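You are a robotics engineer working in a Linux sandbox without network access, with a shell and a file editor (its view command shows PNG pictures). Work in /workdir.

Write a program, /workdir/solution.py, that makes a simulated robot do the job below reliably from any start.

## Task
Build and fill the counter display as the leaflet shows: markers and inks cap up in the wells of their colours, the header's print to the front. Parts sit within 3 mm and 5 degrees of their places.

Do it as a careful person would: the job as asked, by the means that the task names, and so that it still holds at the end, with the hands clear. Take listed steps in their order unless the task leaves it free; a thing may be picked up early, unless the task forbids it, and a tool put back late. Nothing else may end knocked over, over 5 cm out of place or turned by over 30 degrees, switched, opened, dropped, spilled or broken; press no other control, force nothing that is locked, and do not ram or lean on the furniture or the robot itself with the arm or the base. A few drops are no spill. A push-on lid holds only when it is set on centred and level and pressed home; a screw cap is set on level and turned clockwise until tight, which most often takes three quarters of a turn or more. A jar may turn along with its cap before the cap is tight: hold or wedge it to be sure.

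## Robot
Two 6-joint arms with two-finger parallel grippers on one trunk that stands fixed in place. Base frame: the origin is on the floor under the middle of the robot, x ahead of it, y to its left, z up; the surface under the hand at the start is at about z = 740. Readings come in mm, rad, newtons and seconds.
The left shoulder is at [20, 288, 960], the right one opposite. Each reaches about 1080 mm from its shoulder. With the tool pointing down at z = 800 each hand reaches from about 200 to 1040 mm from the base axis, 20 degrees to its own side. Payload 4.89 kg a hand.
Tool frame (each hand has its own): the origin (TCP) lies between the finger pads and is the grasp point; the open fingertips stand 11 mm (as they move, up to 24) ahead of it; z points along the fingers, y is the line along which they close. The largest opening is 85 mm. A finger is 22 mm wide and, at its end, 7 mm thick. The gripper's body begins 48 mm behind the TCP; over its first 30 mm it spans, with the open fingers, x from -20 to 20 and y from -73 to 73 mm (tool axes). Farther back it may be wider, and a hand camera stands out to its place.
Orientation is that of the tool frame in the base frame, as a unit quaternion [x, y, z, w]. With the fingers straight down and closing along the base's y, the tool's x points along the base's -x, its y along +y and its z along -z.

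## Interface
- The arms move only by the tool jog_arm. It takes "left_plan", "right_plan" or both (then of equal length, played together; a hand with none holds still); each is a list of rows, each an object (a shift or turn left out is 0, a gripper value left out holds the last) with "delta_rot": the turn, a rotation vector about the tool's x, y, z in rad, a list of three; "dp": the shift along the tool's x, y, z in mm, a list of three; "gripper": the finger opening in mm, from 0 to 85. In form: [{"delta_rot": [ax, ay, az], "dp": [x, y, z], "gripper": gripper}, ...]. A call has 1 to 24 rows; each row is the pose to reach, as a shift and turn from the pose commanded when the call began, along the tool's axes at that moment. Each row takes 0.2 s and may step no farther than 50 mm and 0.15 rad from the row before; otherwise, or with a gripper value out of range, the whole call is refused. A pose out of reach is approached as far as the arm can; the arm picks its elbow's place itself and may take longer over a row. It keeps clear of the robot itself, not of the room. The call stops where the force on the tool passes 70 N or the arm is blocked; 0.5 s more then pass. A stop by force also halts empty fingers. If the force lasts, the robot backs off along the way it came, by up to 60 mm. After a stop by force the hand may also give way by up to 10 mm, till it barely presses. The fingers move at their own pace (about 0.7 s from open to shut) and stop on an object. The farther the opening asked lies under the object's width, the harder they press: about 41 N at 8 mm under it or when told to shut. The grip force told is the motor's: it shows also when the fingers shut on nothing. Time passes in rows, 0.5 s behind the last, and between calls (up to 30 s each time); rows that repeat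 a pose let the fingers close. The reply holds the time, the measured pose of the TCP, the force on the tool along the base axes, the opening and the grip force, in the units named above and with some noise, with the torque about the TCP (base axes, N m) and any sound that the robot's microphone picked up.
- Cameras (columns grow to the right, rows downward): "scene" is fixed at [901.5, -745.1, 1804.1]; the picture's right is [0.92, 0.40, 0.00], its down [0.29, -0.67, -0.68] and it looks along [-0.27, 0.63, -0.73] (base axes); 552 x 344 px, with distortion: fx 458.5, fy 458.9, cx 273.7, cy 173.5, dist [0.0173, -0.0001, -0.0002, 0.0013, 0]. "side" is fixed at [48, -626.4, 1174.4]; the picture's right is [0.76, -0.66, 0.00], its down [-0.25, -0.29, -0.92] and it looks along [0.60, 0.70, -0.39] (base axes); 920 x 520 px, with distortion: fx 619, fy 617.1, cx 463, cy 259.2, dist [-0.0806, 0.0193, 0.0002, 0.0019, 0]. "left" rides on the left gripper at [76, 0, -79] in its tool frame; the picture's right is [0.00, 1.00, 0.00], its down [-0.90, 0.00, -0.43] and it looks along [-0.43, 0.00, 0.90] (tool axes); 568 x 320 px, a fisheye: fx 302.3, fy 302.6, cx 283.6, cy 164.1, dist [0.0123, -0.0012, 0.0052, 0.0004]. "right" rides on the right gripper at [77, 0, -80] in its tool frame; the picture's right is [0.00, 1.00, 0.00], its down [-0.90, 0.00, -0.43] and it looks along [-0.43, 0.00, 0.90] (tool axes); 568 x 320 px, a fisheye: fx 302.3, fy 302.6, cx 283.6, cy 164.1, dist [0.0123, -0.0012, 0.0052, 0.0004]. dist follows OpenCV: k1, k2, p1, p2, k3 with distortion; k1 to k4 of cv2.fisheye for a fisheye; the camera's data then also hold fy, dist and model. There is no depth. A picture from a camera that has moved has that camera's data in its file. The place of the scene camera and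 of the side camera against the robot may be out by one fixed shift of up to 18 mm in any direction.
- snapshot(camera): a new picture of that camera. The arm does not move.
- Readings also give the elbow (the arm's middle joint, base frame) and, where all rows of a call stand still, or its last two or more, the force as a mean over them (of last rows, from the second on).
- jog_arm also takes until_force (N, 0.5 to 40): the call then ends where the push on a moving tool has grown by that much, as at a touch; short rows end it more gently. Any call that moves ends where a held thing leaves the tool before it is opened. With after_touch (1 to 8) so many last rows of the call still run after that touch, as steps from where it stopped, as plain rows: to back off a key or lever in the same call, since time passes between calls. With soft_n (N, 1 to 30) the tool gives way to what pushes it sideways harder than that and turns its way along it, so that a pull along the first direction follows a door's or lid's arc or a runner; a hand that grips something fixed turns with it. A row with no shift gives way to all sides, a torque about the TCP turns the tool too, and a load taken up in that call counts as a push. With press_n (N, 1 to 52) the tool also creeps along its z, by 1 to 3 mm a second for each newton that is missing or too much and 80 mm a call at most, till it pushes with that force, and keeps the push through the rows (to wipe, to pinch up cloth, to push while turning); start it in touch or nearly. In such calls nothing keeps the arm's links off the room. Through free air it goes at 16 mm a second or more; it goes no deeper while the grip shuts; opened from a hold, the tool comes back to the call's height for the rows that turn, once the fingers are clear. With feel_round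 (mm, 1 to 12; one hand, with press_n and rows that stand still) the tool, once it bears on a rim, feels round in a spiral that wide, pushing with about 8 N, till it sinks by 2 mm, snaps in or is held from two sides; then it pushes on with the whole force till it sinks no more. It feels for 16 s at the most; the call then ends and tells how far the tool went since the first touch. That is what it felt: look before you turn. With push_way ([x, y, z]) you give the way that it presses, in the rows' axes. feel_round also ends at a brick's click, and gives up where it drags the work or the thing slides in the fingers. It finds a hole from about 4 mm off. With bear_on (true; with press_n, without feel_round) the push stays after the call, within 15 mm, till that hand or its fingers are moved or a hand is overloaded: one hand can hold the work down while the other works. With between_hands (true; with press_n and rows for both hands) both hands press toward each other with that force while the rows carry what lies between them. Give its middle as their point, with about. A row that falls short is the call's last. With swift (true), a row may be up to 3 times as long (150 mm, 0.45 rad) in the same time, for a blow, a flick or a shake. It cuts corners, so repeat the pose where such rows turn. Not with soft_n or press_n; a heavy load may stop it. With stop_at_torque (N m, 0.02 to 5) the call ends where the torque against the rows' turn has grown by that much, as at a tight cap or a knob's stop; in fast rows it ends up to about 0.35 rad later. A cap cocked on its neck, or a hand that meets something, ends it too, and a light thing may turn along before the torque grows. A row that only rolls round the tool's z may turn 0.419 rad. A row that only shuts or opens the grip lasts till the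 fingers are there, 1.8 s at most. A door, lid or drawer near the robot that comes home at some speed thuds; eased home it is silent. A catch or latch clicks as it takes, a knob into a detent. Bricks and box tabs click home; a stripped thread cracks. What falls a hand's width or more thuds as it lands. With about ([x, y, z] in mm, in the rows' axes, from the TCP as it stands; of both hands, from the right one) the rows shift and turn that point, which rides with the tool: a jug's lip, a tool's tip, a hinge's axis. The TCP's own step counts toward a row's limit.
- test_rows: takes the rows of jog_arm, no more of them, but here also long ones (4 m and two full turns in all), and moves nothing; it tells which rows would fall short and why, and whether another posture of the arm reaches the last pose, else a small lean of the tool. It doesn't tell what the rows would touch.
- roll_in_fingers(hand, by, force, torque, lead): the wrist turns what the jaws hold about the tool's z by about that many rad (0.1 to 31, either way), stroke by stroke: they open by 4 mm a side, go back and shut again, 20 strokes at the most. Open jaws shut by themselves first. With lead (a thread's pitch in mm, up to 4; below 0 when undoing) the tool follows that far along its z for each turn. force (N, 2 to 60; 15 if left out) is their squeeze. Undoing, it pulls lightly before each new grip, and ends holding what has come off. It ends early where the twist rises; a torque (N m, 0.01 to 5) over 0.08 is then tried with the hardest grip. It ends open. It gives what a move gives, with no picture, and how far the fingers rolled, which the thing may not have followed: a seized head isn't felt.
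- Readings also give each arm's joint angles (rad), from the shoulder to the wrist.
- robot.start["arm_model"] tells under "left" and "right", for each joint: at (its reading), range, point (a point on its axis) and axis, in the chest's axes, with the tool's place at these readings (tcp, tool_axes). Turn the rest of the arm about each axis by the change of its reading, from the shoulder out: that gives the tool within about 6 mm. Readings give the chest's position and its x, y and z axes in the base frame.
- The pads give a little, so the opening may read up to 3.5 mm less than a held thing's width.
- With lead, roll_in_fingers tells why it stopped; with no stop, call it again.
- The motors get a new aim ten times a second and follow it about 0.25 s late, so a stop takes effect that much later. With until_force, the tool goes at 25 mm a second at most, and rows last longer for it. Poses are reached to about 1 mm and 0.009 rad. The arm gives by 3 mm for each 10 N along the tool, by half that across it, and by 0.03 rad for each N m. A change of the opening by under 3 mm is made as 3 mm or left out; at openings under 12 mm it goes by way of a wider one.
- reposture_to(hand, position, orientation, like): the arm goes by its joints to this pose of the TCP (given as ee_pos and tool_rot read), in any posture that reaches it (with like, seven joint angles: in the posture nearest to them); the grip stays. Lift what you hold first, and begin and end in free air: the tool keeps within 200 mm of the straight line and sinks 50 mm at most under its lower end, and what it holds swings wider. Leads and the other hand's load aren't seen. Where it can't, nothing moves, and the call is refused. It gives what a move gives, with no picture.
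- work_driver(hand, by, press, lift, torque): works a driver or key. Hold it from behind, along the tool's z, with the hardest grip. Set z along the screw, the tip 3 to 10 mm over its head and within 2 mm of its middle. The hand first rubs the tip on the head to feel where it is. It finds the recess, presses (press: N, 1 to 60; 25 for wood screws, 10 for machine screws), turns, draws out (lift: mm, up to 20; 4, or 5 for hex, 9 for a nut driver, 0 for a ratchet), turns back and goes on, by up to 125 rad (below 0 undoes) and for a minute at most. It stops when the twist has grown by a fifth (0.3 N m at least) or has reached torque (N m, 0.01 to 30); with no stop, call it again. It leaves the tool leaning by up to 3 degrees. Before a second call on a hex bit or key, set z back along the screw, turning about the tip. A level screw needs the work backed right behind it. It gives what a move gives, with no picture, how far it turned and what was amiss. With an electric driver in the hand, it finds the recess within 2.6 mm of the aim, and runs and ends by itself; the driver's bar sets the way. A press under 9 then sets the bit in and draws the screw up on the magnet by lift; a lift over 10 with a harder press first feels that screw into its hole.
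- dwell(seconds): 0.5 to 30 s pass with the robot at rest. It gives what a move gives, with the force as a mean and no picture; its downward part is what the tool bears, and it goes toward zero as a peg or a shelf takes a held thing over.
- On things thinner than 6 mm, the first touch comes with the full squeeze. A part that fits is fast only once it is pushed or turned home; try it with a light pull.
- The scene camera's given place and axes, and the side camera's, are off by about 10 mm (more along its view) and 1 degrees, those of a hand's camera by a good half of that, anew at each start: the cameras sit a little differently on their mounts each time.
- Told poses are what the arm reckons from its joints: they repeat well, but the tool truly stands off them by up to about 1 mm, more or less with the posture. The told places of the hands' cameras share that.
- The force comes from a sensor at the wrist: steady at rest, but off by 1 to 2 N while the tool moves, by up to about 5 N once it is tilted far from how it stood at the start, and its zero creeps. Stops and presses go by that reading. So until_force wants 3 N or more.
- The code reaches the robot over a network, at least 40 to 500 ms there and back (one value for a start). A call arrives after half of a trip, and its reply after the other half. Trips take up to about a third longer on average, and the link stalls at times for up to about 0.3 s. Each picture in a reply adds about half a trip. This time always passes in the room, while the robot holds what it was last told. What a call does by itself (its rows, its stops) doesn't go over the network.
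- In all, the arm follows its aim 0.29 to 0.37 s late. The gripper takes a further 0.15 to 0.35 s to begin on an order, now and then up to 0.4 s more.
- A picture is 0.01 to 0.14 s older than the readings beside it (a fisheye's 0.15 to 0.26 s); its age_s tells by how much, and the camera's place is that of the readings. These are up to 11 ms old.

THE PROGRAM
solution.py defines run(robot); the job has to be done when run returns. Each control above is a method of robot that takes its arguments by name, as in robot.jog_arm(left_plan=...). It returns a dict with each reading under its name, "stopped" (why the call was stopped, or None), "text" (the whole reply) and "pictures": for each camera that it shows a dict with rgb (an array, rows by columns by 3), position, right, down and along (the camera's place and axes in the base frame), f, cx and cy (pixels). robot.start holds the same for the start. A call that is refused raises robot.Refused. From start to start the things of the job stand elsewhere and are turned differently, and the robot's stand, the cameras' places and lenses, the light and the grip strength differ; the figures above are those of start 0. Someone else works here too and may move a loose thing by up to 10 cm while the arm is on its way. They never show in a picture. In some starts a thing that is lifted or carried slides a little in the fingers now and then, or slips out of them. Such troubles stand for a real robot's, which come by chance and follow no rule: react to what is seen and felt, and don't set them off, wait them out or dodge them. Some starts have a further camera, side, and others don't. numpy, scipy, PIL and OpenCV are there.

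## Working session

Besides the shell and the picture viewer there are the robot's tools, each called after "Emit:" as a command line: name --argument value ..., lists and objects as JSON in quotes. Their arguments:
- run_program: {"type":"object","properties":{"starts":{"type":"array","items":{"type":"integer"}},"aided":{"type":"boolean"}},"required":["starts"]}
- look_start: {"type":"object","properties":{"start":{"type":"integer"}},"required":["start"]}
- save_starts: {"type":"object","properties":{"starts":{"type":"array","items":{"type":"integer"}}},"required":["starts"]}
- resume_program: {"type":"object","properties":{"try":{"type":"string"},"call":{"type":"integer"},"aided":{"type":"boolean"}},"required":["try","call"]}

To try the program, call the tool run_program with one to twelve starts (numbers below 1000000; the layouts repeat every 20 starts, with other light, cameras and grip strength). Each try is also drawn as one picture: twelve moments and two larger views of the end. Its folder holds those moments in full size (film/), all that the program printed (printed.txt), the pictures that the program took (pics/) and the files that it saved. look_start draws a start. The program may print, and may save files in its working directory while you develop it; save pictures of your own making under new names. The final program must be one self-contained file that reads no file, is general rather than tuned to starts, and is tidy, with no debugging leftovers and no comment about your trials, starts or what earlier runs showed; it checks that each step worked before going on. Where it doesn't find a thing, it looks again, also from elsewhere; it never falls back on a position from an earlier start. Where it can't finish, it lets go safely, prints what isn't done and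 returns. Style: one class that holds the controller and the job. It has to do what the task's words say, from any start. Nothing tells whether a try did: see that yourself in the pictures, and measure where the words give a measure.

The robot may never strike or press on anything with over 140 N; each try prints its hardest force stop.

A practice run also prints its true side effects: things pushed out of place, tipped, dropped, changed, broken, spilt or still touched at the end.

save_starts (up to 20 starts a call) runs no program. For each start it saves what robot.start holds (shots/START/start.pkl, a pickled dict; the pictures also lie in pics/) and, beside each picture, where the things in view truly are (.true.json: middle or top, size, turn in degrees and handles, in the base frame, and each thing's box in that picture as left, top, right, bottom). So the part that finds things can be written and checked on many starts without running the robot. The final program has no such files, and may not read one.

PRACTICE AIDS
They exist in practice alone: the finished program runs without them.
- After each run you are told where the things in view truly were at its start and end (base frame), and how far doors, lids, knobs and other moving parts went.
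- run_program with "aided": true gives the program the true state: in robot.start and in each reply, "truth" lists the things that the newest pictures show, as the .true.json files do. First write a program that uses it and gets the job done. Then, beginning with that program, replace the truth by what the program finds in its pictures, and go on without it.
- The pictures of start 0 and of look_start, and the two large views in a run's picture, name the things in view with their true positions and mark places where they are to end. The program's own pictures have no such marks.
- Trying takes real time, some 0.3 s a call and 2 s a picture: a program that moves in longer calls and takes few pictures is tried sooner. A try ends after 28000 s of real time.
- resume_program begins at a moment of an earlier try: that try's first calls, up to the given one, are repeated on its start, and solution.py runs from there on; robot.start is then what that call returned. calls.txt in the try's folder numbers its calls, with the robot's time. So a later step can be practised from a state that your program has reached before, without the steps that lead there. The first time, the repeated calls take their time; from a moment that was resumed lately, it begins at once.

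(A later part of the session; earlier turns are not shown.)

```bash
cd /workdir && sed -n 262,292p src/d_job.py; cat src/c_motion.py; cat src/e_debug.py; cat mk.sh ed.py
```

```text
        across = abs(np.sin(np.radians(yaw_of(part.pose, 2) - self.middle_yaw(hand, part.pose @ DOWN)))) > 0.75
        if across and self.has_room(hand, part, (pick, end), 8) and all(self.reachable(hand, p) for p in (pick, end)):
            return Record(pose=pick, end=end)

    def plan_lay_out(self, hand, part):
        """The first and last tool pose that move a part, however it lies or leans, into the open."""
        axis = 0 if part.kind == "bridge" else 2
        heading, along, points = yaw_of(part.pose, axis), part.skin[:, axis], apply(part.pose, part.skin)
        for pitches in ((0,), (-18, 18), (-35, 35)):
            poses = [self.kept_above(points[abs(along - place) < 12, 2].min() + rise, part,
                                     frame(apply(part.pose, place * np.eye(3)[axis]), heading + turn, pitch) @ DOWN)
                     for rise, place, turn, pitch in product((0, 4), self.grip_places(along), (0, 180), pitches)]
            if pick := self.best_pose(hand, part, poses):
                break
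        else:
            return None
        middle = np.r_[points.mean(0)[:2], points[:, 2].min()]
        homes = np.array([other.home[:2, 3] for other in self.parts if other.home is not None])
        spots = product(*map(np.arange, homes.min(0) - (20, 160), homes.max(0) + (20, 160), (30, 30)))
        spots = sorted(spots, key=lambda spot: np.linalg.norm(middle[:2] - spot))
        for margin, spot, turn in product((35, 18), spots, (90, -90)):
            place = frame((*spot, TABLE_Z))
            shift = place @ frame(yaw=self.middle_yaw(hand, place @ DOWN) + turn) @ inverse(frame(middle, heading))
            if self.clearance(apply(shift, points) + margin * UP, self.holders(), margin) < margin - 1:
                continue
            poses = [shift @ pick.pose]
            if part.lying is not None:
                poses += self.slants(part, at_height(shift @ frame(part.pose[:3, 3], heading), TABLE_Z) @ part.lying)
            if self.has_room(hand, part, poses, margin) and all(self.reachable(hand, pose) for pose in poses):
                return Record(pose=pick.pose, end=poses[0])

    # ------------------------------------------------------------ moving

    def tool(self, hand):
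        turn = Rotation.from_quat(self.state[f"{hand}_tool_rot"]).as_rotvec()
        return twist(np.r_[self.state[f"{hand}_ee_pos"], turn])

    def opening(self, hand):
        return self.state[f"{hand}_opening"]

    def force(self, hand):
        return np.array(self.state[f"{hand}_contact_force"])

    def hand_solids(self, hand):
        return [(piece, self.tool(hand)) for piece in hand_model(self.opening(hand))]

    @staticmethod
    def middle_yaw(hand, pose):
        """The tool's yaw at which the last joint is in the middle of its range."""
        arm = apply(pose, (0, 0, -240))[:2] - (60, 420 * SIDE[hand])
        return np.degrees(np.arctan2(arm[1], arm[0]) + SIDE[hand] * np.arcsin(min(1, 134 / np.linalg.norm(arm))))

    def coordinates(self, hand, pose):
        """Position, yaw, pitch and roll of a tool pose, with the yaw that the wrist can reach."""
        yaw, roll, pitch = Rotation.from_matrix((pose @ DOWN)[:3, :3]).as_euler("ZXY", degrees=True)
        middle = self.middle_yaw(hand, pose)
        return np.r_[pose[:3, 3], middle + wrap(yaw - middle), pitch, roll]

    def path(self, hand, start, end, step, turn):
        """Tool poses on the straight way from start to end, at most a step and a turn apart."""
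        first, last = self.coordinates(hand, start), self.coordinates(hand, end)
        count = int(max(np.linalg.norm((last - first)[:3]) / step, abs(last - first)[3:].sum() / turn)) + 1
        return [frame(x[:3], *x[3:]) @ DOWN for x in np.linspace(first, last, count + 1)[1:]]

    def rows(self, hand, poses):
        """Poses as rows, with rotation vectors that run on past half a turn."""
        rows, turn = [], np.zeros(3)
        for pose in poses:
            step = untwist(inverse(self.tool(hand)) @ pose)
            turn = min((step[3:], step[3:] - 2 * np.pi * unit(step[3:])), key=lambda v: np.linalg.norm(v - turn))
            rows.append(dict(dp=step[:3].tolist(), delta_rot=turn.tolist()))
        return rows

    def reachable(self, hand, pose):
        """Whether the arm can come over a pose from where it is, and down to it."""
        start, height = self.tool(hand), max(SAFE_Z, pose[2, 3])
        over = at_height(start, max(height, start[2, 3]))
        poses = [over, *self.path(hand, over, at_height(pose, height), 300, 60), pose]
        return "every row is in reach" in self.robot.test_rows(**{f"{hand}_plan": self.rows(hand, poses)})["text"]

    def jog(self, hand, rows, **options):
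        """Runs rows, and notices if a held part has gone."""
        self.state = self.robot.jog_arm(**{f"{hand}_plan": rows}, **options)
        load = self.load
        if load:
            load.part.pose = self.tool(load.hand) @ load.in_hand
            if self.opening(load.hand) < load.opening - 2.5:
                load.part.seen, self.load = load.part.pose[:3, 3], None
                raise RuntimeError("it slipped out of the fingers")

    def set_fingers(self, hand, opening):
        if abs(self.opening(hand) - opening) > 2:
            self.jog(hand, [dict(gripper=opening)])
            self.jog(hand, [dict(gripper=opening)])

    def move(self, hand, target, step=45, touch=None):
        """Moves straight to a pose. With touch (N) it stops at a contact and tells if there was one."""
        poses = self.path(hand, self.tool(hand), target, step, 8)
        while poses:
            now, poses = poses[:20], poses[20:]
            self.jog(hand, self.rows(hand, now + now[-1:]), **(dict(until_force=touch) if touch else {}))
            if self.state["stopped"] and touch:
                return True
            if self.state["stopped"] or np.linalg.norm((self.tool(hand) - now[-1])[:3, 3]) > 8:
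                raise RuntimeError(f"the {hand} arm fell short ({self.state['stopped'] or 'out of reach'})")
        return False

    def line_up(self, hand, target, point=(0, 0, 0)):
        """Moves sideways until a point of the tool frame is over where the target pose has it."""
        for _ in range(4):
            now = self.tool(hand)
            miss = np.linalg.norm((apply(now, point) - apply(target, point))[:2])
            if miss < 0.5 and np.linalg.norm(untwist(inverse(now) @ target)[3:]) < 0.012:
                break
            self.move(hand, at_height(target, now[2, 3]), step=15)

    def feel_for_opening(self, hand):
        """Presses a held part down and moves it round in a small spiral until it sinks in."""
        down = self.tool(hand)[:3, :3].T @ -UP
        self.jog(hand, [dict(dp=[0, 0, 0])] * 2, press_n=15, feel_round=4, push_way=down.tolist())

    def obstacles(self, hand, part):
        """The solids that a hand which handles a part has to keep off."""
        return self.scenery(part) + ([self.leaflet] if self.leaflet else []) + self.hand_solids(OTHER[hand])

    def holders(self, taken=None):
        """Rough blocks for the racks and the tray in which the parts were found, but that of one to be taken out."""
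        return [(solid(None, (0, *part.holder[:2]), (part.holder[2], *part.holder[:2])), at_height(part.home, TABLE_Z))
                for part in self.parts if part.home is not None and not (part is taken and part.hidden)]

    @staticmethod
    def clearance(points, obstacles, enough):
        """The least gap between points and the table or the obstacles, but at most enough."""
        least = min(enough, points[:, 2].min() - TABLE_Z)
        for piece, pose in obstacles:
            near = np.linalg.norm(points - apply(pose, piece.middle), axis=1) < piece.radius + enough
            if near.any():
                least = min(least, distance(piece, apply(inverse(pose), points[near])).min())
        return least

    def travel(self, hand, target):
        """Goes up and across to above a pose, just high enough to clear everything known."""
        start, body = self.tool(hand), skin(hand_model(self.opening(hand)))[::3]
        part = self.load.part if self.load and self.load.hand == hand else None
        if part:
            body = np.vstack([body, apply(self.load.in_hand, part.skin)])
        lowest = max(start[2, 3], target[2, 3])
        start, end = at_height(start, lowest), at_height(target, lowest)
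        swept = np.vstack([apply(pose, body) for pose in [start] + self.path(hand, start, end, 20, 8)])
        obstacles = self.obstacles(hand, part) + self.holders()
        for rise in range(0, 330, 15):
            if self.clearance(swept + rise * UP, obstacles, 30) >= 30:
                break
        else:
            raise RuntimeError(f"the {hand} hand has no free way")
        if lowest + rise > self.tool(hand)[2, 3] + 2:
            self.move(hand, raised(start, rise), step=30)
        self.move(hand, raised(end, rise))

    def park(self, hand):
        """Takes a hand out of the way, high on its own side."""
        target = frame((380, 430 * SIDE[hand], SAFE_Z + 40)) @ DOWN
        if np.linalg.norm((self.tool(hand) - target)[:2, 3]) > 10:
            self.travel(hand, target)

    def look(self, hand, spot, yaw, pitch, away):
        """A view of a spot from a safe height, or None if the hand can't get there."""
        pose = frame(spot, yaw, pitch) @ DOWN
        eye, along = self.camera[hand][:3, 3], self.camera[hand][:3, 2]
        pose[:3, 3] -= pose[:3, :3] @ (eye + away * along)
        along = pose[:3, :3] @ along
        pose[:3, 3] += along * max(0, SAFE_Z - pose[2, 3]) / along[2]
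        body = apply(pose, skin(hand_model(85)))
        if self.clearance(body, self.hand_solids(OTHER[hand]), 70) < 70 or not self.reachable(hand, pose):
            return None
        self.travel(hand, pose)
        if self.tool(hand)[2, 3] > pose[2, 3] + 3:
            self.move(hand, pose)
        self.set_fingers(hand, 85)
        return self.snapshot(hand)



# ================================================================ development only
import pickle, time, traceback
BIAS = 0
DROPS = 0
INSPECT = 0


class Recorder:
    def __init__(s, robot):
        s.r = robot; s.Refused = robot.Refused; s.start = robot.start; s.log = [('start', {}, s.pack(robot.start))]; s.truth = []
    def pack(s, r):
        r = {k: v for k, v in r.items() if k != 'text' or 'time_s' not in r}
        r['pictures'] = {k: dict(p, rgb=cv2.imencode('.png', p['rgb'])[1]) for k, p in r.get('pictures', {}).items() if k in SIDE}
        return r
    def __getattr__(s, name):
        def call(**kw):
            r = getattr(s.r, name)(**kw)
            if 'truth' in r: s.truth = r['truth']
            s.log.append((name, kw, s.pack(r))); return r
        return call


class Debug(DisplayBuilder):
    lines = []; biased = None; drops = {}
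    def __init__(s, robot):
        super().__init__(robot); g = np.random.default_rng(int(robot.start['pictures']['left']['rgb'].sum()))
        s.drops = {s.parts[i].name: ('mid', g.uniform()) for i in ([g.choice(3), *g.choice(range(3, 9), 2, replace=False), g.choice(range(9, 12))] if DROPS else [])}
    def say(s, *a):
        s.lines.append(f"[{len(s.robot.log)} {s.state['time_s']:.0f}s] " + ' '.join(str(x) for x in a))
    def truth_of(s, part, pose):
        key = dict(cheek='cheek', bridge='bridge', header='header', marker=part.colour + ' refill marker', ink=part.colour + ' ink refill')[part.kind]
        c = apply(pose, (part.skin.min(0) + part.skin.max(0)) / 2)
        return min([t for t in s.robot.truth if key in t['name']], key=lambda t: np.linalg.norm(c - t['centre']), default=None)
    def true_of(s, part, pose):
        t = s.truth_of(part, pose); c = apply(pose, (part.skin.min(0) + part.skin.max(0)) / 2)
        return f"err {(c - t['centre']).round(1)} tilt {angle(pose[:3, 2], UP):.1f}/{t['tilt']}" if t else ''
    def best_fit(s, body, views, starts, sigma, axes=None):
        r = super().best_fit(body, views, starts, sigma, axes)
        import sys
        who = sys._getframe(1).f_code.co_name
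        if r is None and not who.startswith('search'):
            q = s.fit(body, views, starts[0], sigma, axes); s.say('  ', who, body.name, 'NONE', round(q.share, 2), q.count, s.has_colour(body, views, q.pose), s.true_of(body, starts[0]))
        elif r is not None: s.say('  ', who, body.name, len(starts), round(r.share, 2), r.count, s.true_of(body, r.pose))
        return r
    def fit_base(s, view, start, sigma):
        r = super().fit_base(view, start, sigma)
        s.say('   base', view.hand, round(r.share, 2), r.count, r.pose[:3, 3].round(1), round(yaw_of(r.pose), 1)); return r
    def move(s, hand, target, step=45, touch=None):
        if s.load and s.load.hand == hand and s.load.part.name in s.drops:
            stage, k = s.drops[s.load.part.name]; now = s.tool(hand); way = (target - now)[:3, 3]
            up = target[2, 3] - (s.load.origin @ inverse(s.load.in_hand))[2, 3]; want = 15 + 70 * k
            if stage == 'lift' and up > want and way[2] > 2 or stage == 'mid' and np.linalg.norm(way[:2]) > 100:
                P = s.path(hand, now, target, 2, 8)
                super().move(hand, raised(target, want - up) if stage == 'lift' else P[int(len(P) * (0.15 + 0.6 * k))], step)
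                part = s.load.part; del s.drops[part.name]; s.say('DROP', stage, s.tool(hand)[:3, 3].round())
                s.jog(hand, [dict(gripper=part.width + 8)] * 4); s.jog(hand, [dict(dp=[0, 0, 0])] * 8)
                t = s.truth_of(part, part.pose); print('DROP', part.name, stage, t and (t['centre'], t['tilt']))
                s.jog(hand, [dict(gripper=max(0, part.width - 9))] * 5)
        if BIAS and (step, touch) in ((1.5, 6), (2.5, 13)) and s.tries == 0 and s.biased is not None: target = at_height(s.biased, target[2, 3]); s.biased = None
        r = super().move(hand, target, step, touch)
        if touch and (r or step < 3): s.say('  touch' if r else '  notouch', (s.tool(hand) - target)[:3, 3].round(1), s.state[hand + '_contact_force'], s.state['stopped'] if r and 'as was asked' not in s.state['stopped'] else '')
        if (step, touch) in ((1.5, 6), (2.5, 13)): s.tries += 1
        return r
    def measure_grip(s, views):
        r = super().measure_grip(views); x = s.load.slid
        s.say('   slide', round(x, 1), untwist(s.load.in_hand)[:3].round(1), 'y', round(apply(s.load.in_hand, (0, 0, s.load.part.grip[0]))[1], 2))
        if abs(x) > 3 and f'slid{x:.0f}' not in s.notes: s.notes.append(f'slid{x:.0f}')
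        return r
    def lift(s):
        p = (s.force(s.load.hand) - s.load.free_force).round(1); s.say('  push', p)
        if np.linalg.norm(p[:2]) > 1.5: s.notes.append(f'push{np.linalg.norm(p[:2]):.0f}')
        super().lift()
    def grip(s, part, hand, grasp):
        s.say('  grasp', hand, s.coordinates(hand, grasp).round()); super().grip(part, hand, grasp)
    def stand_up(s, part):
        s.notes.append('standup'); super().stand_up(part)
    def install(s, part):
        s.say('INSTALL', part.name); s.tries = 0; s.notes = []
        if INSPECT and part.name[:4] in ('blac', 'blue', 'firs', 'brid', 'head', 'purp'): s.probe(part, 'empty')
        try: super().install(part)
        except RuntimeError as e:
            if not (DROPS and part.round): raise
            print('GAVE UP', part.name); s.clear_hands(); return
        if INSPECT and part.name[:4] in ('blac', 'blue', 'firs', 'brid', 'head', 'purp'): s.probe(part, 'full')
        off = inverse(s.base.pose @ part.goal) @ part.pose
        s.say('DONE', part.name, s.tries, off[:3, 3].round(1), off[:2, 2].round(3) * 57)
        if s.tries > 1 or s.notes: print(part.name, 'tries', s.tries, *s.notes)
    def probe(s, part, what):
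        keep = dict(vars(part)); part.seen = (s.base.pose @ part.goal)[:3, 3]; part.placed = False
        if what == 'full': part.pose = None
        base = s.base.pose; s.say('PROBE', what, part.name); r = s.inspect(part); s.say('PROBED', what, part.name, r); vars(part).update(keep)
    def let_go(s, side):
        part = s.load.part
        super().let_go(side)
        if part.kind == 'header': s.notes.append(f'lean{(inverse(s.base.pose) @ part.pose)[1, 2] * 57.3:.1f}')
    def feel_for_opening(s, hand):
        a = s.tool(hand); t = s.state['time_s']; super().feel_for_opening(hand); m = (s.tool(hand) - a)[:3, 3].round(1)
        s.say('  feel', m, round(s.state['time_s'] - t), s.state[hand + '_contact_force'], (s.state['stopped'] or '')[28:90]); s.notes.append(f'feel{m[2]:.0f}')
    def line_up(s, hand, target, point=(0, 0, 0)):
        if BIAS and np.any(point) and s.tries == 0:
            t = np.random.default_rng(len(s.robot.log)).uniform(0, 6.3); target = frame((BIAS * np.cos(t), BIAS * np.sin(t), 0)) @ target; s.biased = target
        super().line_up(hand, target, point)
    def clear_hands(s):
        import sys
        s.say('CLEAR'); super().clear_hands()


def run(robot):
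    np.set_printoptions(suppress=True)
    r = Recorder(robot); d = Debug(r)
    try: d.build()
    finally:
        pickle.dump(r.log, open('log.pkl', 'wb')); open('trace.txt', 'w').write('\n'.join(d.lines) + '\n')
#!/bin/sh
cd /workdir
cat src/a_head.py src/b_vision.py src/c_motion.py src/d_job.py > final.py
cat final.py src/e_debug.py > dev.py
if [ "$1" = final ]; then cp final.py solution.py; else cp dev.py solution.py; fi
python -m pyflakes final.py 2>/dev/null; python -c "import dev"
def sub(path, old, new, count=1):
    s=open(path).read(); assert s.count(old)>=1,(path,old); open(path,'w').write(s.replace(old,new) if count==0 else s.replace(old,new,count))
def between(path,a,b,new):
    s=open(path).read(); i=s.index(a); j=s.index(b,i); open(path,'w').write(s[:i]+new+s[j:])
A,B,C,D,E='src/a_head.py','src/b_vision.py','src/c_motion.py','src/d_job.py','src/e_debug.py'
```

```bash
cd /workdir && cat src/b_vision.py
```

```text
    # ------------------------------------------------------------ pictures

    @staticmethod
    def told_pose(picture):
        axes = Rotation.from_matrix(np.array([picture[k] for k in ("right", "down", "along")]).T)
        return twist(np.r_[picture["position"], axes.as_rotvec()])

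    def snapshot(self, hand):
        """A hand camera's picture with its corrected pose and what hides parts of it."""
        picture = self.robot.snapshot(camera=hand)["pictures"][hand]
        told, rgb = self.told_pose(picture), picture["rgb"].astype(np.float32) / 255
        fingers = [(piece, self.tool(hand)) for piece in hand_model(self.opening(hand))[4:]]
        return Record(hand=hand, told=told, pose=told @ self.mount[hand], rgb=rgb, masks={},
                      light=cv2.GaussianBlur(rgb ** 2.2, (0, 0), 0.6), lens=np.array(picture["dist"]),
                      focal=np.array([picture["f"], picture["fy"]]),
                      centre=np.array([picture["cx"], picture["cy"]]),
                      fingers=fingers, other_hand=self.hand_solids(OTHER[hand]))

    @staticmethod
    def project(view, points, pose=None):
        seen = apply(inverse(view.pose if pose is None else pose), points)
        radius = np.hypot(seen[..., 0], seen[..., 1]) + 1e-9
        theta = np.minimum(np.arctan2(radius, seen[..., 2]), 1.4)
        bent = theta * np.polyval(np.r_[view.lens[::-1], 1], theta ** 2)
        return seen[..., :2] * (bent / radius)[..., None] * view.focal + view.centre

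    @staticmethod
    def in_picture(view, pixels, border=0):
        height, width = view.rgb.shape[:2]
        return ((pixels >= border) & (pixels <= np.array([width, height]) - 1 - border)).all(-1)

    @staticmethod
    def sample(image, pixels):
        pixels = pixels.astype(np.float32)
        return cv2.remap(image, pixels[..., 0], pixels[..., 1], cv2.INTER_LINEAR,
                         borderMode=cv2.BORDER_REPLICATE)

    @staticmethod
    def entry(piece, pose, eye, points, grown=0.0):
        """Where the rays from eye enter a solid: 1 is at their points, inf a miss."""
        back = inverse(pose)
        start = apply(back, eye)
        rays = apply(back, points) - start
        hit = np.full(len(points), np.inf)
        middle = piece.middle - start
        near = middle @ middle - (unit(rays) @ middle) ** 2 < (piece.radius + grown) ** 2
        if near.any():
            outside = piece.planes[:, :3] @ start + piece.planes[:, 3] - grown
            rate = rays[near] @ piece.planes[:, :3].T + 1e-12
            reach = -outside / rate
            first = np.where(rate < 0, reach, 0).max(1)
            last = np.where(rate > 0, reach, np.inf).min(1)
            hit[near] = np.where((first < last) & (last > 0), first, np.inf)
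        return hit

    def scenery(self, but):
        """The solids, with their poses, of all known things but one."""
        return [(piece, body.pose) for body in [self.base] + self.parts
                if body is not but and body.pose is not None for piece in body.solids]

    # ------------------------------------------------------------ fitting to edges

    @staticmethod
    def loops(body, eye):
        """The silhouettes of a body's solids and the outlines of the marks that face the eye."""
        for index, piece in enumerate(body.solids):
            rays = piece.corners - eye
            ahead = unit(unit(rays).mean(0))
            across = unit(np.cross(ahead, np.eye(3)[np.argmin(abs(ahead))]))
            flat = np.c_[rays @ across, rays @ np.cross(ahead, across)] / np.maximum(rays @ ahead, 1.0)[:, None]
            order = cv2.convexHull(flat.astype(np.float32), returnPoints=False)[:, 0]
            yield piece.corners[order], piece.colour, 1, index
        for patch in body.marks:
            if patch.facing @ unit(eye - patch.corners.mean(0)) > 0.25:
                yield patch.corners, patch.colour, -1 if patch.hole else 1, -1

    def contour(self, body, pose, view):
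        """Points on a body's edges that a view can show, in the body's frame.

        Each has a tangent, a direction out of its colour and that colour's name.
        """
        eye = apply(inverse(pose), view.pose[:3, 3])
        found = []
        for corners, colour, sign, owner in self.loops(body, eye):
            closed = np.vstack([corners, corners[:1]])
            sides = np.diff(closed, axis=0)
            seen = np.linalg.norm(np.diff(unit(closed - eye), axis=0), axis=1) * view.focal[0]
            ends = np.r_[0, np.cumsum(seen)]
            steps = np.arange(1.2, ends[-1], 2.5)
            side = np.searchsorted(ends, steps) - 1
            spots = closed[side] + sides[side] * ((steps - ends[side]) / seen[side])[:, None]
            normal = unit(np.cross(sides[side], spots - eye))
            normal *= sign * np.sign(((spots - corners.mean(0)) * normal).sum(1))[:, None]
            found.append((spots, unit(sides[side]), normal, np.full(len(spots), colour), np.full(len(spots), owner)))
        points, tangents, outward, colours, owners = map(np.concatenate, zip(*found))

        world, eye = apply(pose, points), view.pose[:3, 3]
        keep = self.in_picture(view, self.project(view, world), 4) & (world[:, 2] > body.hidden)
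        depth = np.linalg.norm(world - eye, axis=1)
        pixel_out = outward * (depth / view.focal[0])[:, None]
        beside, within = apply(pose, points + 2 * pixel_out), apply(pose, points - 0.7 * pixel_out)
        for piece, place in view.fingers + view.other_hand:
            keep &= self.entry(piece, place, eye, world, 1.5) > 1 - 1.5 / depth
        behind, backdrop = np.full(len(points), np.inf), np.full(len(points), "", object)
        for index, (piece, place) in enumerate([(s, pose) for s in body.solids] + self.scenery(body)):
            if index < len(body.solids):
                keep &= np.isin(owners, (-1, index)) | (self.entry(piece, place, eye, within) > 1 - 7.5 / depth)
            else:
                keep &= self.entry(piece, place, eye, world, 1.0) > 1 - 5 / depth
            hit = np.where(owners != index, self.entry(piece, place, eye, beside), np.inf)
            backdrop[hit < behind] = piece.colour
            behind = np.minimum(behind, hit)
        keep &= (owners < 0) | (backdrop != colours)
        if body is self.base:
            # A side face is as white as the top, so only its lower edge counts, and only if it shows wide.
            face = -outward[:, 2] * BASE_TOP * view.focal[0] / depth
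            inner = (abs(points[:, :2]) < (129, 69)).all(1)
            keep &= inner | (owners < 0) & (face < 0.3) | (points[:, 2] < 1) & (face > 9)
            for piece, place in self.scenery(body):
                if piece.colour == "white":
                    keep &= distance(piece, apply(inverse(place), world)) > 3
        return points[keep], tangents[keep], outward[keep], colours[keep]

    def match_edges(self, view, points, tangents, outward, colours, reach):
        """For each contour point: the image's normal, the edge found along it, and whether one was."""
        pixels = self.project(view, points)
        along = unit(self.project(view, points + 0.2 * tangents) - pixels)
        normals = np.c_[along[:, 1], -along[:, 0]]
        normals *= np.sign(((self.project(view, points + outward) - pixels) * normals).sum(1))[:, None]
        steps = np.arange(-reach - 2, reach + 2.1, 0.5)
        line = pixels[:, None] + steps[None, :, None] * normals[:, None]
        light = sum(self.sample(view.light, line + k * along[:, None]) for k in (-1, 0, 1)) / 3
        seen = (light + 1e-4) ** (1 / 2.2)
        weights = np.array([CONTRAST[colour] for colour in colours])[:, None]
        level = (np.dstack([seen, seen.min(-1)]) * weights).sum(-1) / (seen.mean(-1) + 0.3)
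        fall = np.maximum(level[:, 3:-5] - level[:, 5:-3], 0.5 * (level[:, :-8] - level[:, 8:]))
        steep = np.linalg.norm(light[:, 2:-4] - light[:, 4:-2], axis=-1)
        change = np.linalg.norm(seen[:, 3:-5] - seen[:, 5:-3], axis=-1)
        peak = (steep[:, 1:-1] >= steep[:, :-2]) & (steep[:, 1:-1] > steep[:, 2:])
        merit = np.where(peak & (fall > 0.015) & (change > 0.025), (abs(fall) * change) ** 0.3, 0)
        merit *= np.exp(-0.5 * (steps[4:-4] / reach) ** 2)
        best, rows = merit.argmax(1) + 1, np.arange(len(points))
        before, top, after = (steep[rows, best + k] for k in (-1, 0, 1))
        offset = steps[best + 3] + 0.25 * (before - after) / np.minimum(before - 2 * top + after, -1e-9)
        return normals, pixels + normals * offset[:, None], merit.max(1) > 0

    def fit(self, body, views, start, sigma, axes=None, reaches=(7, 4, 2.5, 2)):
        """Fits a body's pose to the edges in the views.

        sigma says how far it may stray from start, in the frame axes (its own if None).
        The result tells the share of the contour that lies on edges, and their count.
        """
        axes = start if axes is None else axes
        local, step = inverse(axes) @ start, np.zeros(6)
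        result = failure = Record(pose=start, share=0.0, count=0, merit=0.0)
        for reach in reaches:
            matches, total = [], 0
            for view in views:
                points, tangents, outward, colours = self.contour(body, result.pose, view)
                total += len(points)
                if len(points):
                    turn = result.pose[:3, :3].T
                    normals, edges, found = self.match_edges(
                        view, apply(result.pose, points), tangents @ turn, outward @ turn, colours, reach)
                    matches.append((view, points[found], normals[found], edges[found]))
            if sum(len(match[1]) for match in matches) < max(12, total / 4):
                return failure

            def misses(trial):
                pose = axes @ twist(trial) @ local
                return np.concatenate([((self.project(v, apply(pose, p)) - e) * n).sum(1)
                                       for v, p, n, e in matches])

            miss = misses(step)
            slope = np.array([(misses(step + n) - miss) / n.sum() for n in np.diag([0.1] * 3 + [0.001] * 3)]).T
            change = np.zeros(6)
            for scale in np.geomspace(reach / 2, max(0.4, reach / 6), 6):
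                weight = min(1, 70 / len(miss)) / (1 + ((miss + slope @ change) / scale) ** 2) / (2.5 * scale) ** 2
                system = slope.T @ (slope * weight[:, None]) + np.diag(sigma ** -2.0)
                change = -np.linalg.solve(system, slope.T @ (weight * miss) + step / sigma ** 2)
            step = step + change
            count = int((abs(misses(step)) < 0.9).sum())
            result = Record(pose=axes @ twist(step) @ local, share=count / total, count=count,
                            merit=count / total * np.sqrt(count))
        return result

    def best_fit(self, body, views, starts, sigma, axes=None):
        """The best of the fits from several starts; None unless the edges and the colour bear it out."""
        fits = [self.fit(body, views, start, sigma, axes if axes is not None else frame(start[:3, 3]))
                for start in starts]
        fits = [fit for fit in fits if fit.share > 0.42 and fit.count > 18 and self.has_colour(body, views, fit.pose)]
        return max(fits, key=lambda fit: fit.merit, default=None)

    # ------------------------------------------------------------ finding parts by colour

    def mask(self, view, colour):
        """How much each pixel is of a colour; -1 where the fingers hide it."""
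        if colour not in view.masks:
            hue, saturation, value = cv2.split(cv2.cvtColor(view.rgb / self.tint[view.hand], cv2.COLOR_RGB2HSV))
            if colour == "black":
                mask = (value < 0.66 * np.percentile(value, 60)) & (saturation * value < 0.07)
            elif colour == "white":
                mask = cv2.morphologyEx(value * (1 - saturation), cv2.MORPH_CLOSE, np.ones((5, 5)))
            else:
                middle, width = HUES[colour]
                mask = (abs(wrap(hue - middle)) < width) & (saturation > 0.25)
            mask = cv2.GaussianBlur(mask.astype(np.float32), (0, 0), 0.8)
            self.cover(mask, view, view.fingers, -1)
            mask[[0, -1]] = mask[:, [0, -1]] = -1
            view.masks[colour] = mask
        return view.masks[colour]

    def cover(self, mask, view, solids, value):
        """Sets a mask to a value where solids, given with their poses, show in a view."""
        for piece, place in solids:
            points = np.linspace(piece.facets, np.roll(piece.facets, 1, axis=1), 5).reshape(-1, 3)
            pixels = self.project(view, apply(place, points + 1.5 * np.sign(points - piece.middle)))
            if self.in_picture(view, pixels).any():
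                cv2.fillConvexPoly(mask, cv2.convexHull(pixels.round().astype(np.int32)), value)

    def unexplained(self, view, part):
        """A copy of a view in which other known parts of a part's colour don't count as that colour."""
        mask = self.mask(view, part.colour).copy()
        self.cover(mask, view, [(piece, other.pose) for other in self.parts for piece in other.coloured
                                if other is not part and other.pose is not None and piece.colour == part.colour], 0)
        return Record(**{**vars(view), "masks": {part.colour: mask}})

    def shown(self, view, colour, points):
        mask = self.mask(view, colour)
        pixels = np.clip(self.project(view, points) + 0.5, 0, np.array(mask.shape[::-1]) - 1).astype(int)
        return mask[pixels[..., 1], pixels[..., 0]]

    def has_colour(self, body, views, pose):
        """Whether a part's colour shows where a pose puts it. A white thing passes."""
        if body.solids[0].colour == "white":
            return True
        points = apply(pose, body.probes[0])
        values = np.concatenate([self.shown(view, body.colour, points[points[:, 2] > body.hidden]) for view in views])
        return values[values >= 0].sum() > 0.15 * (values >= 0).sum()

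    def filled(self, views, colour, points):
        """How well the views agree that a colour is at these points, from 0 to 1."""
        values = np.array([self.shown(view, colour, points) for view in views])
        return (np.maximum(values, 0).sum(0) / np.maximum((values >= 0).sum(0), min(2, len(views)))) ** 2

    def guesses(self, part, views, stance):
        """The poses in a stance (a pose over the origin) that best explain the part's colour."""
        core, shell = (apply(stance, points) for points in part.probes)
        middle = core.mean(0) * [1, 1, 0]
        core, shell = (points[points[:, 2] > part.hidden] - middle for points in (core, shell))
        yaws = np.arange(0, 360, 360 if part.round and stance[2, 2] > 0.9 else 6)
        spots = np.stack(np.meshgrid(np.arange(130, 900, 4.0), np.arange(-680, 680, 4.0), 0), -1).reshape(-1, 3)
        nearest = core[np.argsort(np.linalg.norm(core[:, :2], axis=1))[:3]]
        rough = self.filled(views, part.colour, spots[:, None] + nearest).mean(1)
        spots = spots[np.argsort(-rough)[:min(150000 // len(yaws), (rough > 0.1).sum())]]
        scores = np.zeros((len(spots), len(yaws)))
        for k, yaw in enumerate(yaws):
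            inside, around = (self.filled(views, part.colour, spots[:, None] + apply(frame(yaw=yaw), points))
                              for points in (core[:32], shell[:32]))
            scores[:, k] = inside.mean(1) - around.mean(1)
        found = []
        while len(found) < 20 and scores.size and scores.max() > 0.08:
            spot, k = np.unravel_index(scores.argmax(), scores.shape)
            found.append(frame(spots[spot], yaws[k]) @ frame(-middle) @ stance)
            scores[np.ix_(np.linalg.norm(spots - spots[spot], axis=1) < 14, abs(wrap(yaws - yaws[k])) < 40)] = 0
        if part.kind == "header":
            found += [pose @ frame(yaw=180) for pose in found]
        return [pose for pose in found
                if self.clearance(apply(pose, part.probes[0]), self.scenery(part), 0) > -3]

    def search(self, part, views, anywhere):
        """Looks for a part in its holder and, with anywhere, also standing or lying elsewhere."""
        views = [self.unexplained(view, part) for view in views]
        sunk = part.hidden = TABLE_Z + part.holder[2]
        starts = self.guesses(part, views, frame((0, 0, TABLE_Z + part.rest)))
        lean = 1 if part.kind == "header" else 0.15
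        found = held = self.best_fit(part, views, starts, spread((4, 4, 0.6), (lean, lean, 5)))
        at_home = held and (part.home is None or np.linalg.norm((held.pose - part.home)[:3, 3]) < 10)
        if anywhere and not (at_home and held.share > 0.72):
            part.hidden = 0
            loose = self.search_loose(part, views)
            if loose and (not held or loose.merit > (1.15 if at_home else 1) * held.merit):
                found = loose
        if found is None or found.merit < 4.2:
            return False
        part.pose, part.seen, part.flat = found.pose, found.pose[:3, 3], found is held or found.flat
        if found is held:
            part.hidden, part.home = sunk, found.pose
        return True

    def search_loose(self, part, views):
        """The best fit of a part outside its holder. One flat on the table or on the base is favoured."""
        fits, stances = [], [np.eye(4)] + ([] if part.lying is None else [part.lying])
        for stance, lift in product(stances, (0, 12, BASE_TOP, 35, 78)):
            starts = self.guesses(part, views, raised(stance, TABLE_Z + lift))
            for flat in {False, lift in (0, BASE_TOP)}:
                sigma = spread((4, 4, 0.6), (0.2, 0.2, 6)) if flat else spread((4, 4, 4), (6, 6, 6))
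                found = self.best_fit(part, views, starts, sigma)
                for _ in range(2):
                    found = found and self.best_fit(part, views, [found.pose], sigma)
                if found:
                    fits.append(Record(**vars(found), flat=flat))
        return max(fits, key=lambda fit: fit.merit * (1.1 if fit.flat else 1), default=None)

    def leaflet_block(self, views):
        """The wedge that the leaflet's stand takes up, and its pose; None if no such white face shows."""
        def on_face(across, heights):
            return [(x, 0.53 * z, z) for x, z in product(across, heights)]

        across, heights = np.linspace(-195, 195, 12), (20, 60, 100, 140)
        within = on_face(across, (7,)) + on_face((-202, 202), heights)
        without = on_face(across, (-7,)) + on_face((-218, 218), heights)
        xs = np.arange(self.base.pose[0, 3] + 60, 1000, 6)
        spots = np.stack(np.meshgrid(xs, np.arange(-450, 450, 8), TABLE_Z), -1).reshape(-1, 1, 3)
        best, pose = 0.04, None
        for yaw in range(-126, -53, 3):
            inside, outside = (np.array([self.shown(view, "white", spots + apply(frame(yaw=yaw), points))
                                         for view in views]) for points in (within, without))
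            score = np.where((inside >= 0) & (outside >= 0), np.clip(inside - outside, -0.15, 0.15), 0).mean((0, 2))
            if score.max() > best:
                best, pose = score.max(), frame(spots[score.argmax(), 0], yaw)
        corners = on_face((-215, 215), (0, 265)) + list(product((-215, 215), (195,), (0, 265)))
        return None if pose is None else (hull_of(None, np.array(corners)), pose)

    # ------------------------------------------------------------ finding the base

    def table_plan(self, view, xs, ys):
        """A view as seen from straight above, at the height of the base's top, and its median colour."""
        grid = np.stack([*np.meshgrid(xs, ys), np.full((len(ys), len(xs)), TABLE_Z + BASE_TOP)], -1)
        pixels = self.project(view, grid)
        plan, shown = self.sample(cv2.GaussianBlur(view.rgb, (0, 0), 1), pixels), self.in_picture(view, pixels)
        grey = np.median(plan[shown], axis=0)
        return np.where(shown[..., None], plan / grey, 1), grey

    def base_guesses(self, view):
        """Poses at which the base's top correlates best with a view."""
        cell, half = 2.5, 64
        xs, ys = np.arange(100, 900, cell), np.arange(-560, 560, cell)
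        plan, grey = self.table_plan(view, xs, ys)
        self.tint.setdefault(view.hand, grey / grey.mean())
        paints = dict(white=(0.6, 0.6, 0.6), black=(0.35, 0.35, 0.35), blue=(0.4, 0.9, 1.5),
                      green=(0.5, 1.25, 0.7), orange=(1.6, 1.1, 0.5), red=(1.5, 0.5, 0.5),
                      purple=(0.85, 0.5, 1.1))
        fine = np.ones((8 * half, 8 * half, 3), np.float32)

        def paint(corners, colour):
            spots = np.round(corners[:, :2] * 4 / cell + 4 * half - 0.5).astype(np.int32)
            cv2.fillConvexPoly(fine, spots, colour)

        paint(outline(130, 70), (1.6, 1.6, 1.6))
        for patch in self.base.marks[1:]:
            paint(patch.corners, paints[patch.colour])
            if not patch.hole:
                paint(0.72 * patch.corners + 0.28 * patch.corners.mean(0), (0.7, 0.7, 0.7))

        def features(image):
            image = cv2.GaussianBlur(image.astype(np.float32), (0, 0), 1)
            level = image.mean(-1, keepdims=True)
            image = level + 2.5 * (image - level)
            return image - cv2.GaussianBlur(image, (0, 0), 8)

        pattern = features(cv2.resize(fine, (2 * half, 2 * half), interpolation=cv2.INTER_AREA))
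        plan = features(plan)
        guesses = []
        for yaw in range(0, 360, 5):
            turn = cv2.getRotationMatrix2D((half - 0.5, half - 0.5), -yaw, 1)
            score = cv2.matchTemplate(plan, cv2.warpAffine(pattern, turn, pattern.shape[:2]), cv2.TM_CCORR)
            _, best, _, (col, row) = cv2.minMaxLoc(score)
            guesses.append((best, xs[col] + (half - 0.5) * cell, ys[row] + (half - 0.5) * cell, yaw))
        return [frame((x, y, TABLE_Z), yaw) for _, x, y, yaw in sorted(guesses, reverse=True)[:4]]

    def solve_mount(self, sightings):
        """A camera's true place on its hand, from the base's poses fitted in several views.

        Returns the correction, the base's pose and the worst view's miss in pixels.
        """
        spots = np.array(list(product((-110, 0, 110), (-50, 50), (BASE_TOP,))))
        seen = [self.project(view, apply(pose, spots)) for view, pose in sightings]
        first = sightings[0][1]
        flat = frame((*first[:2, 3], TABLE_Z), yaw_of(first))

        def misses(x):
            points = apply(flat @ twist(x[6:]), spots)
            return np.array([self.project(view, points, view.told @ twist(x[:6])) - pixels
                             for (view, _), pixels in zip(sightings, seen)])

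        sigma = np.r_[spread((10, 10, 15), (1, 1, 1)), spread((99, 99, 1), (0.05, 0.05, 99))]
        x = least_squares(lambda x: np.r_[misses(x).ravel() / 0.7, x / sigma], np.zeros(12), x_scale=sigma).x
        worst = np.sqrt((misses(x) ** 2).sum(-1).mean(-1)).max()
        return twist(x[:6]), flat @ twist(x[6:]), worst
```

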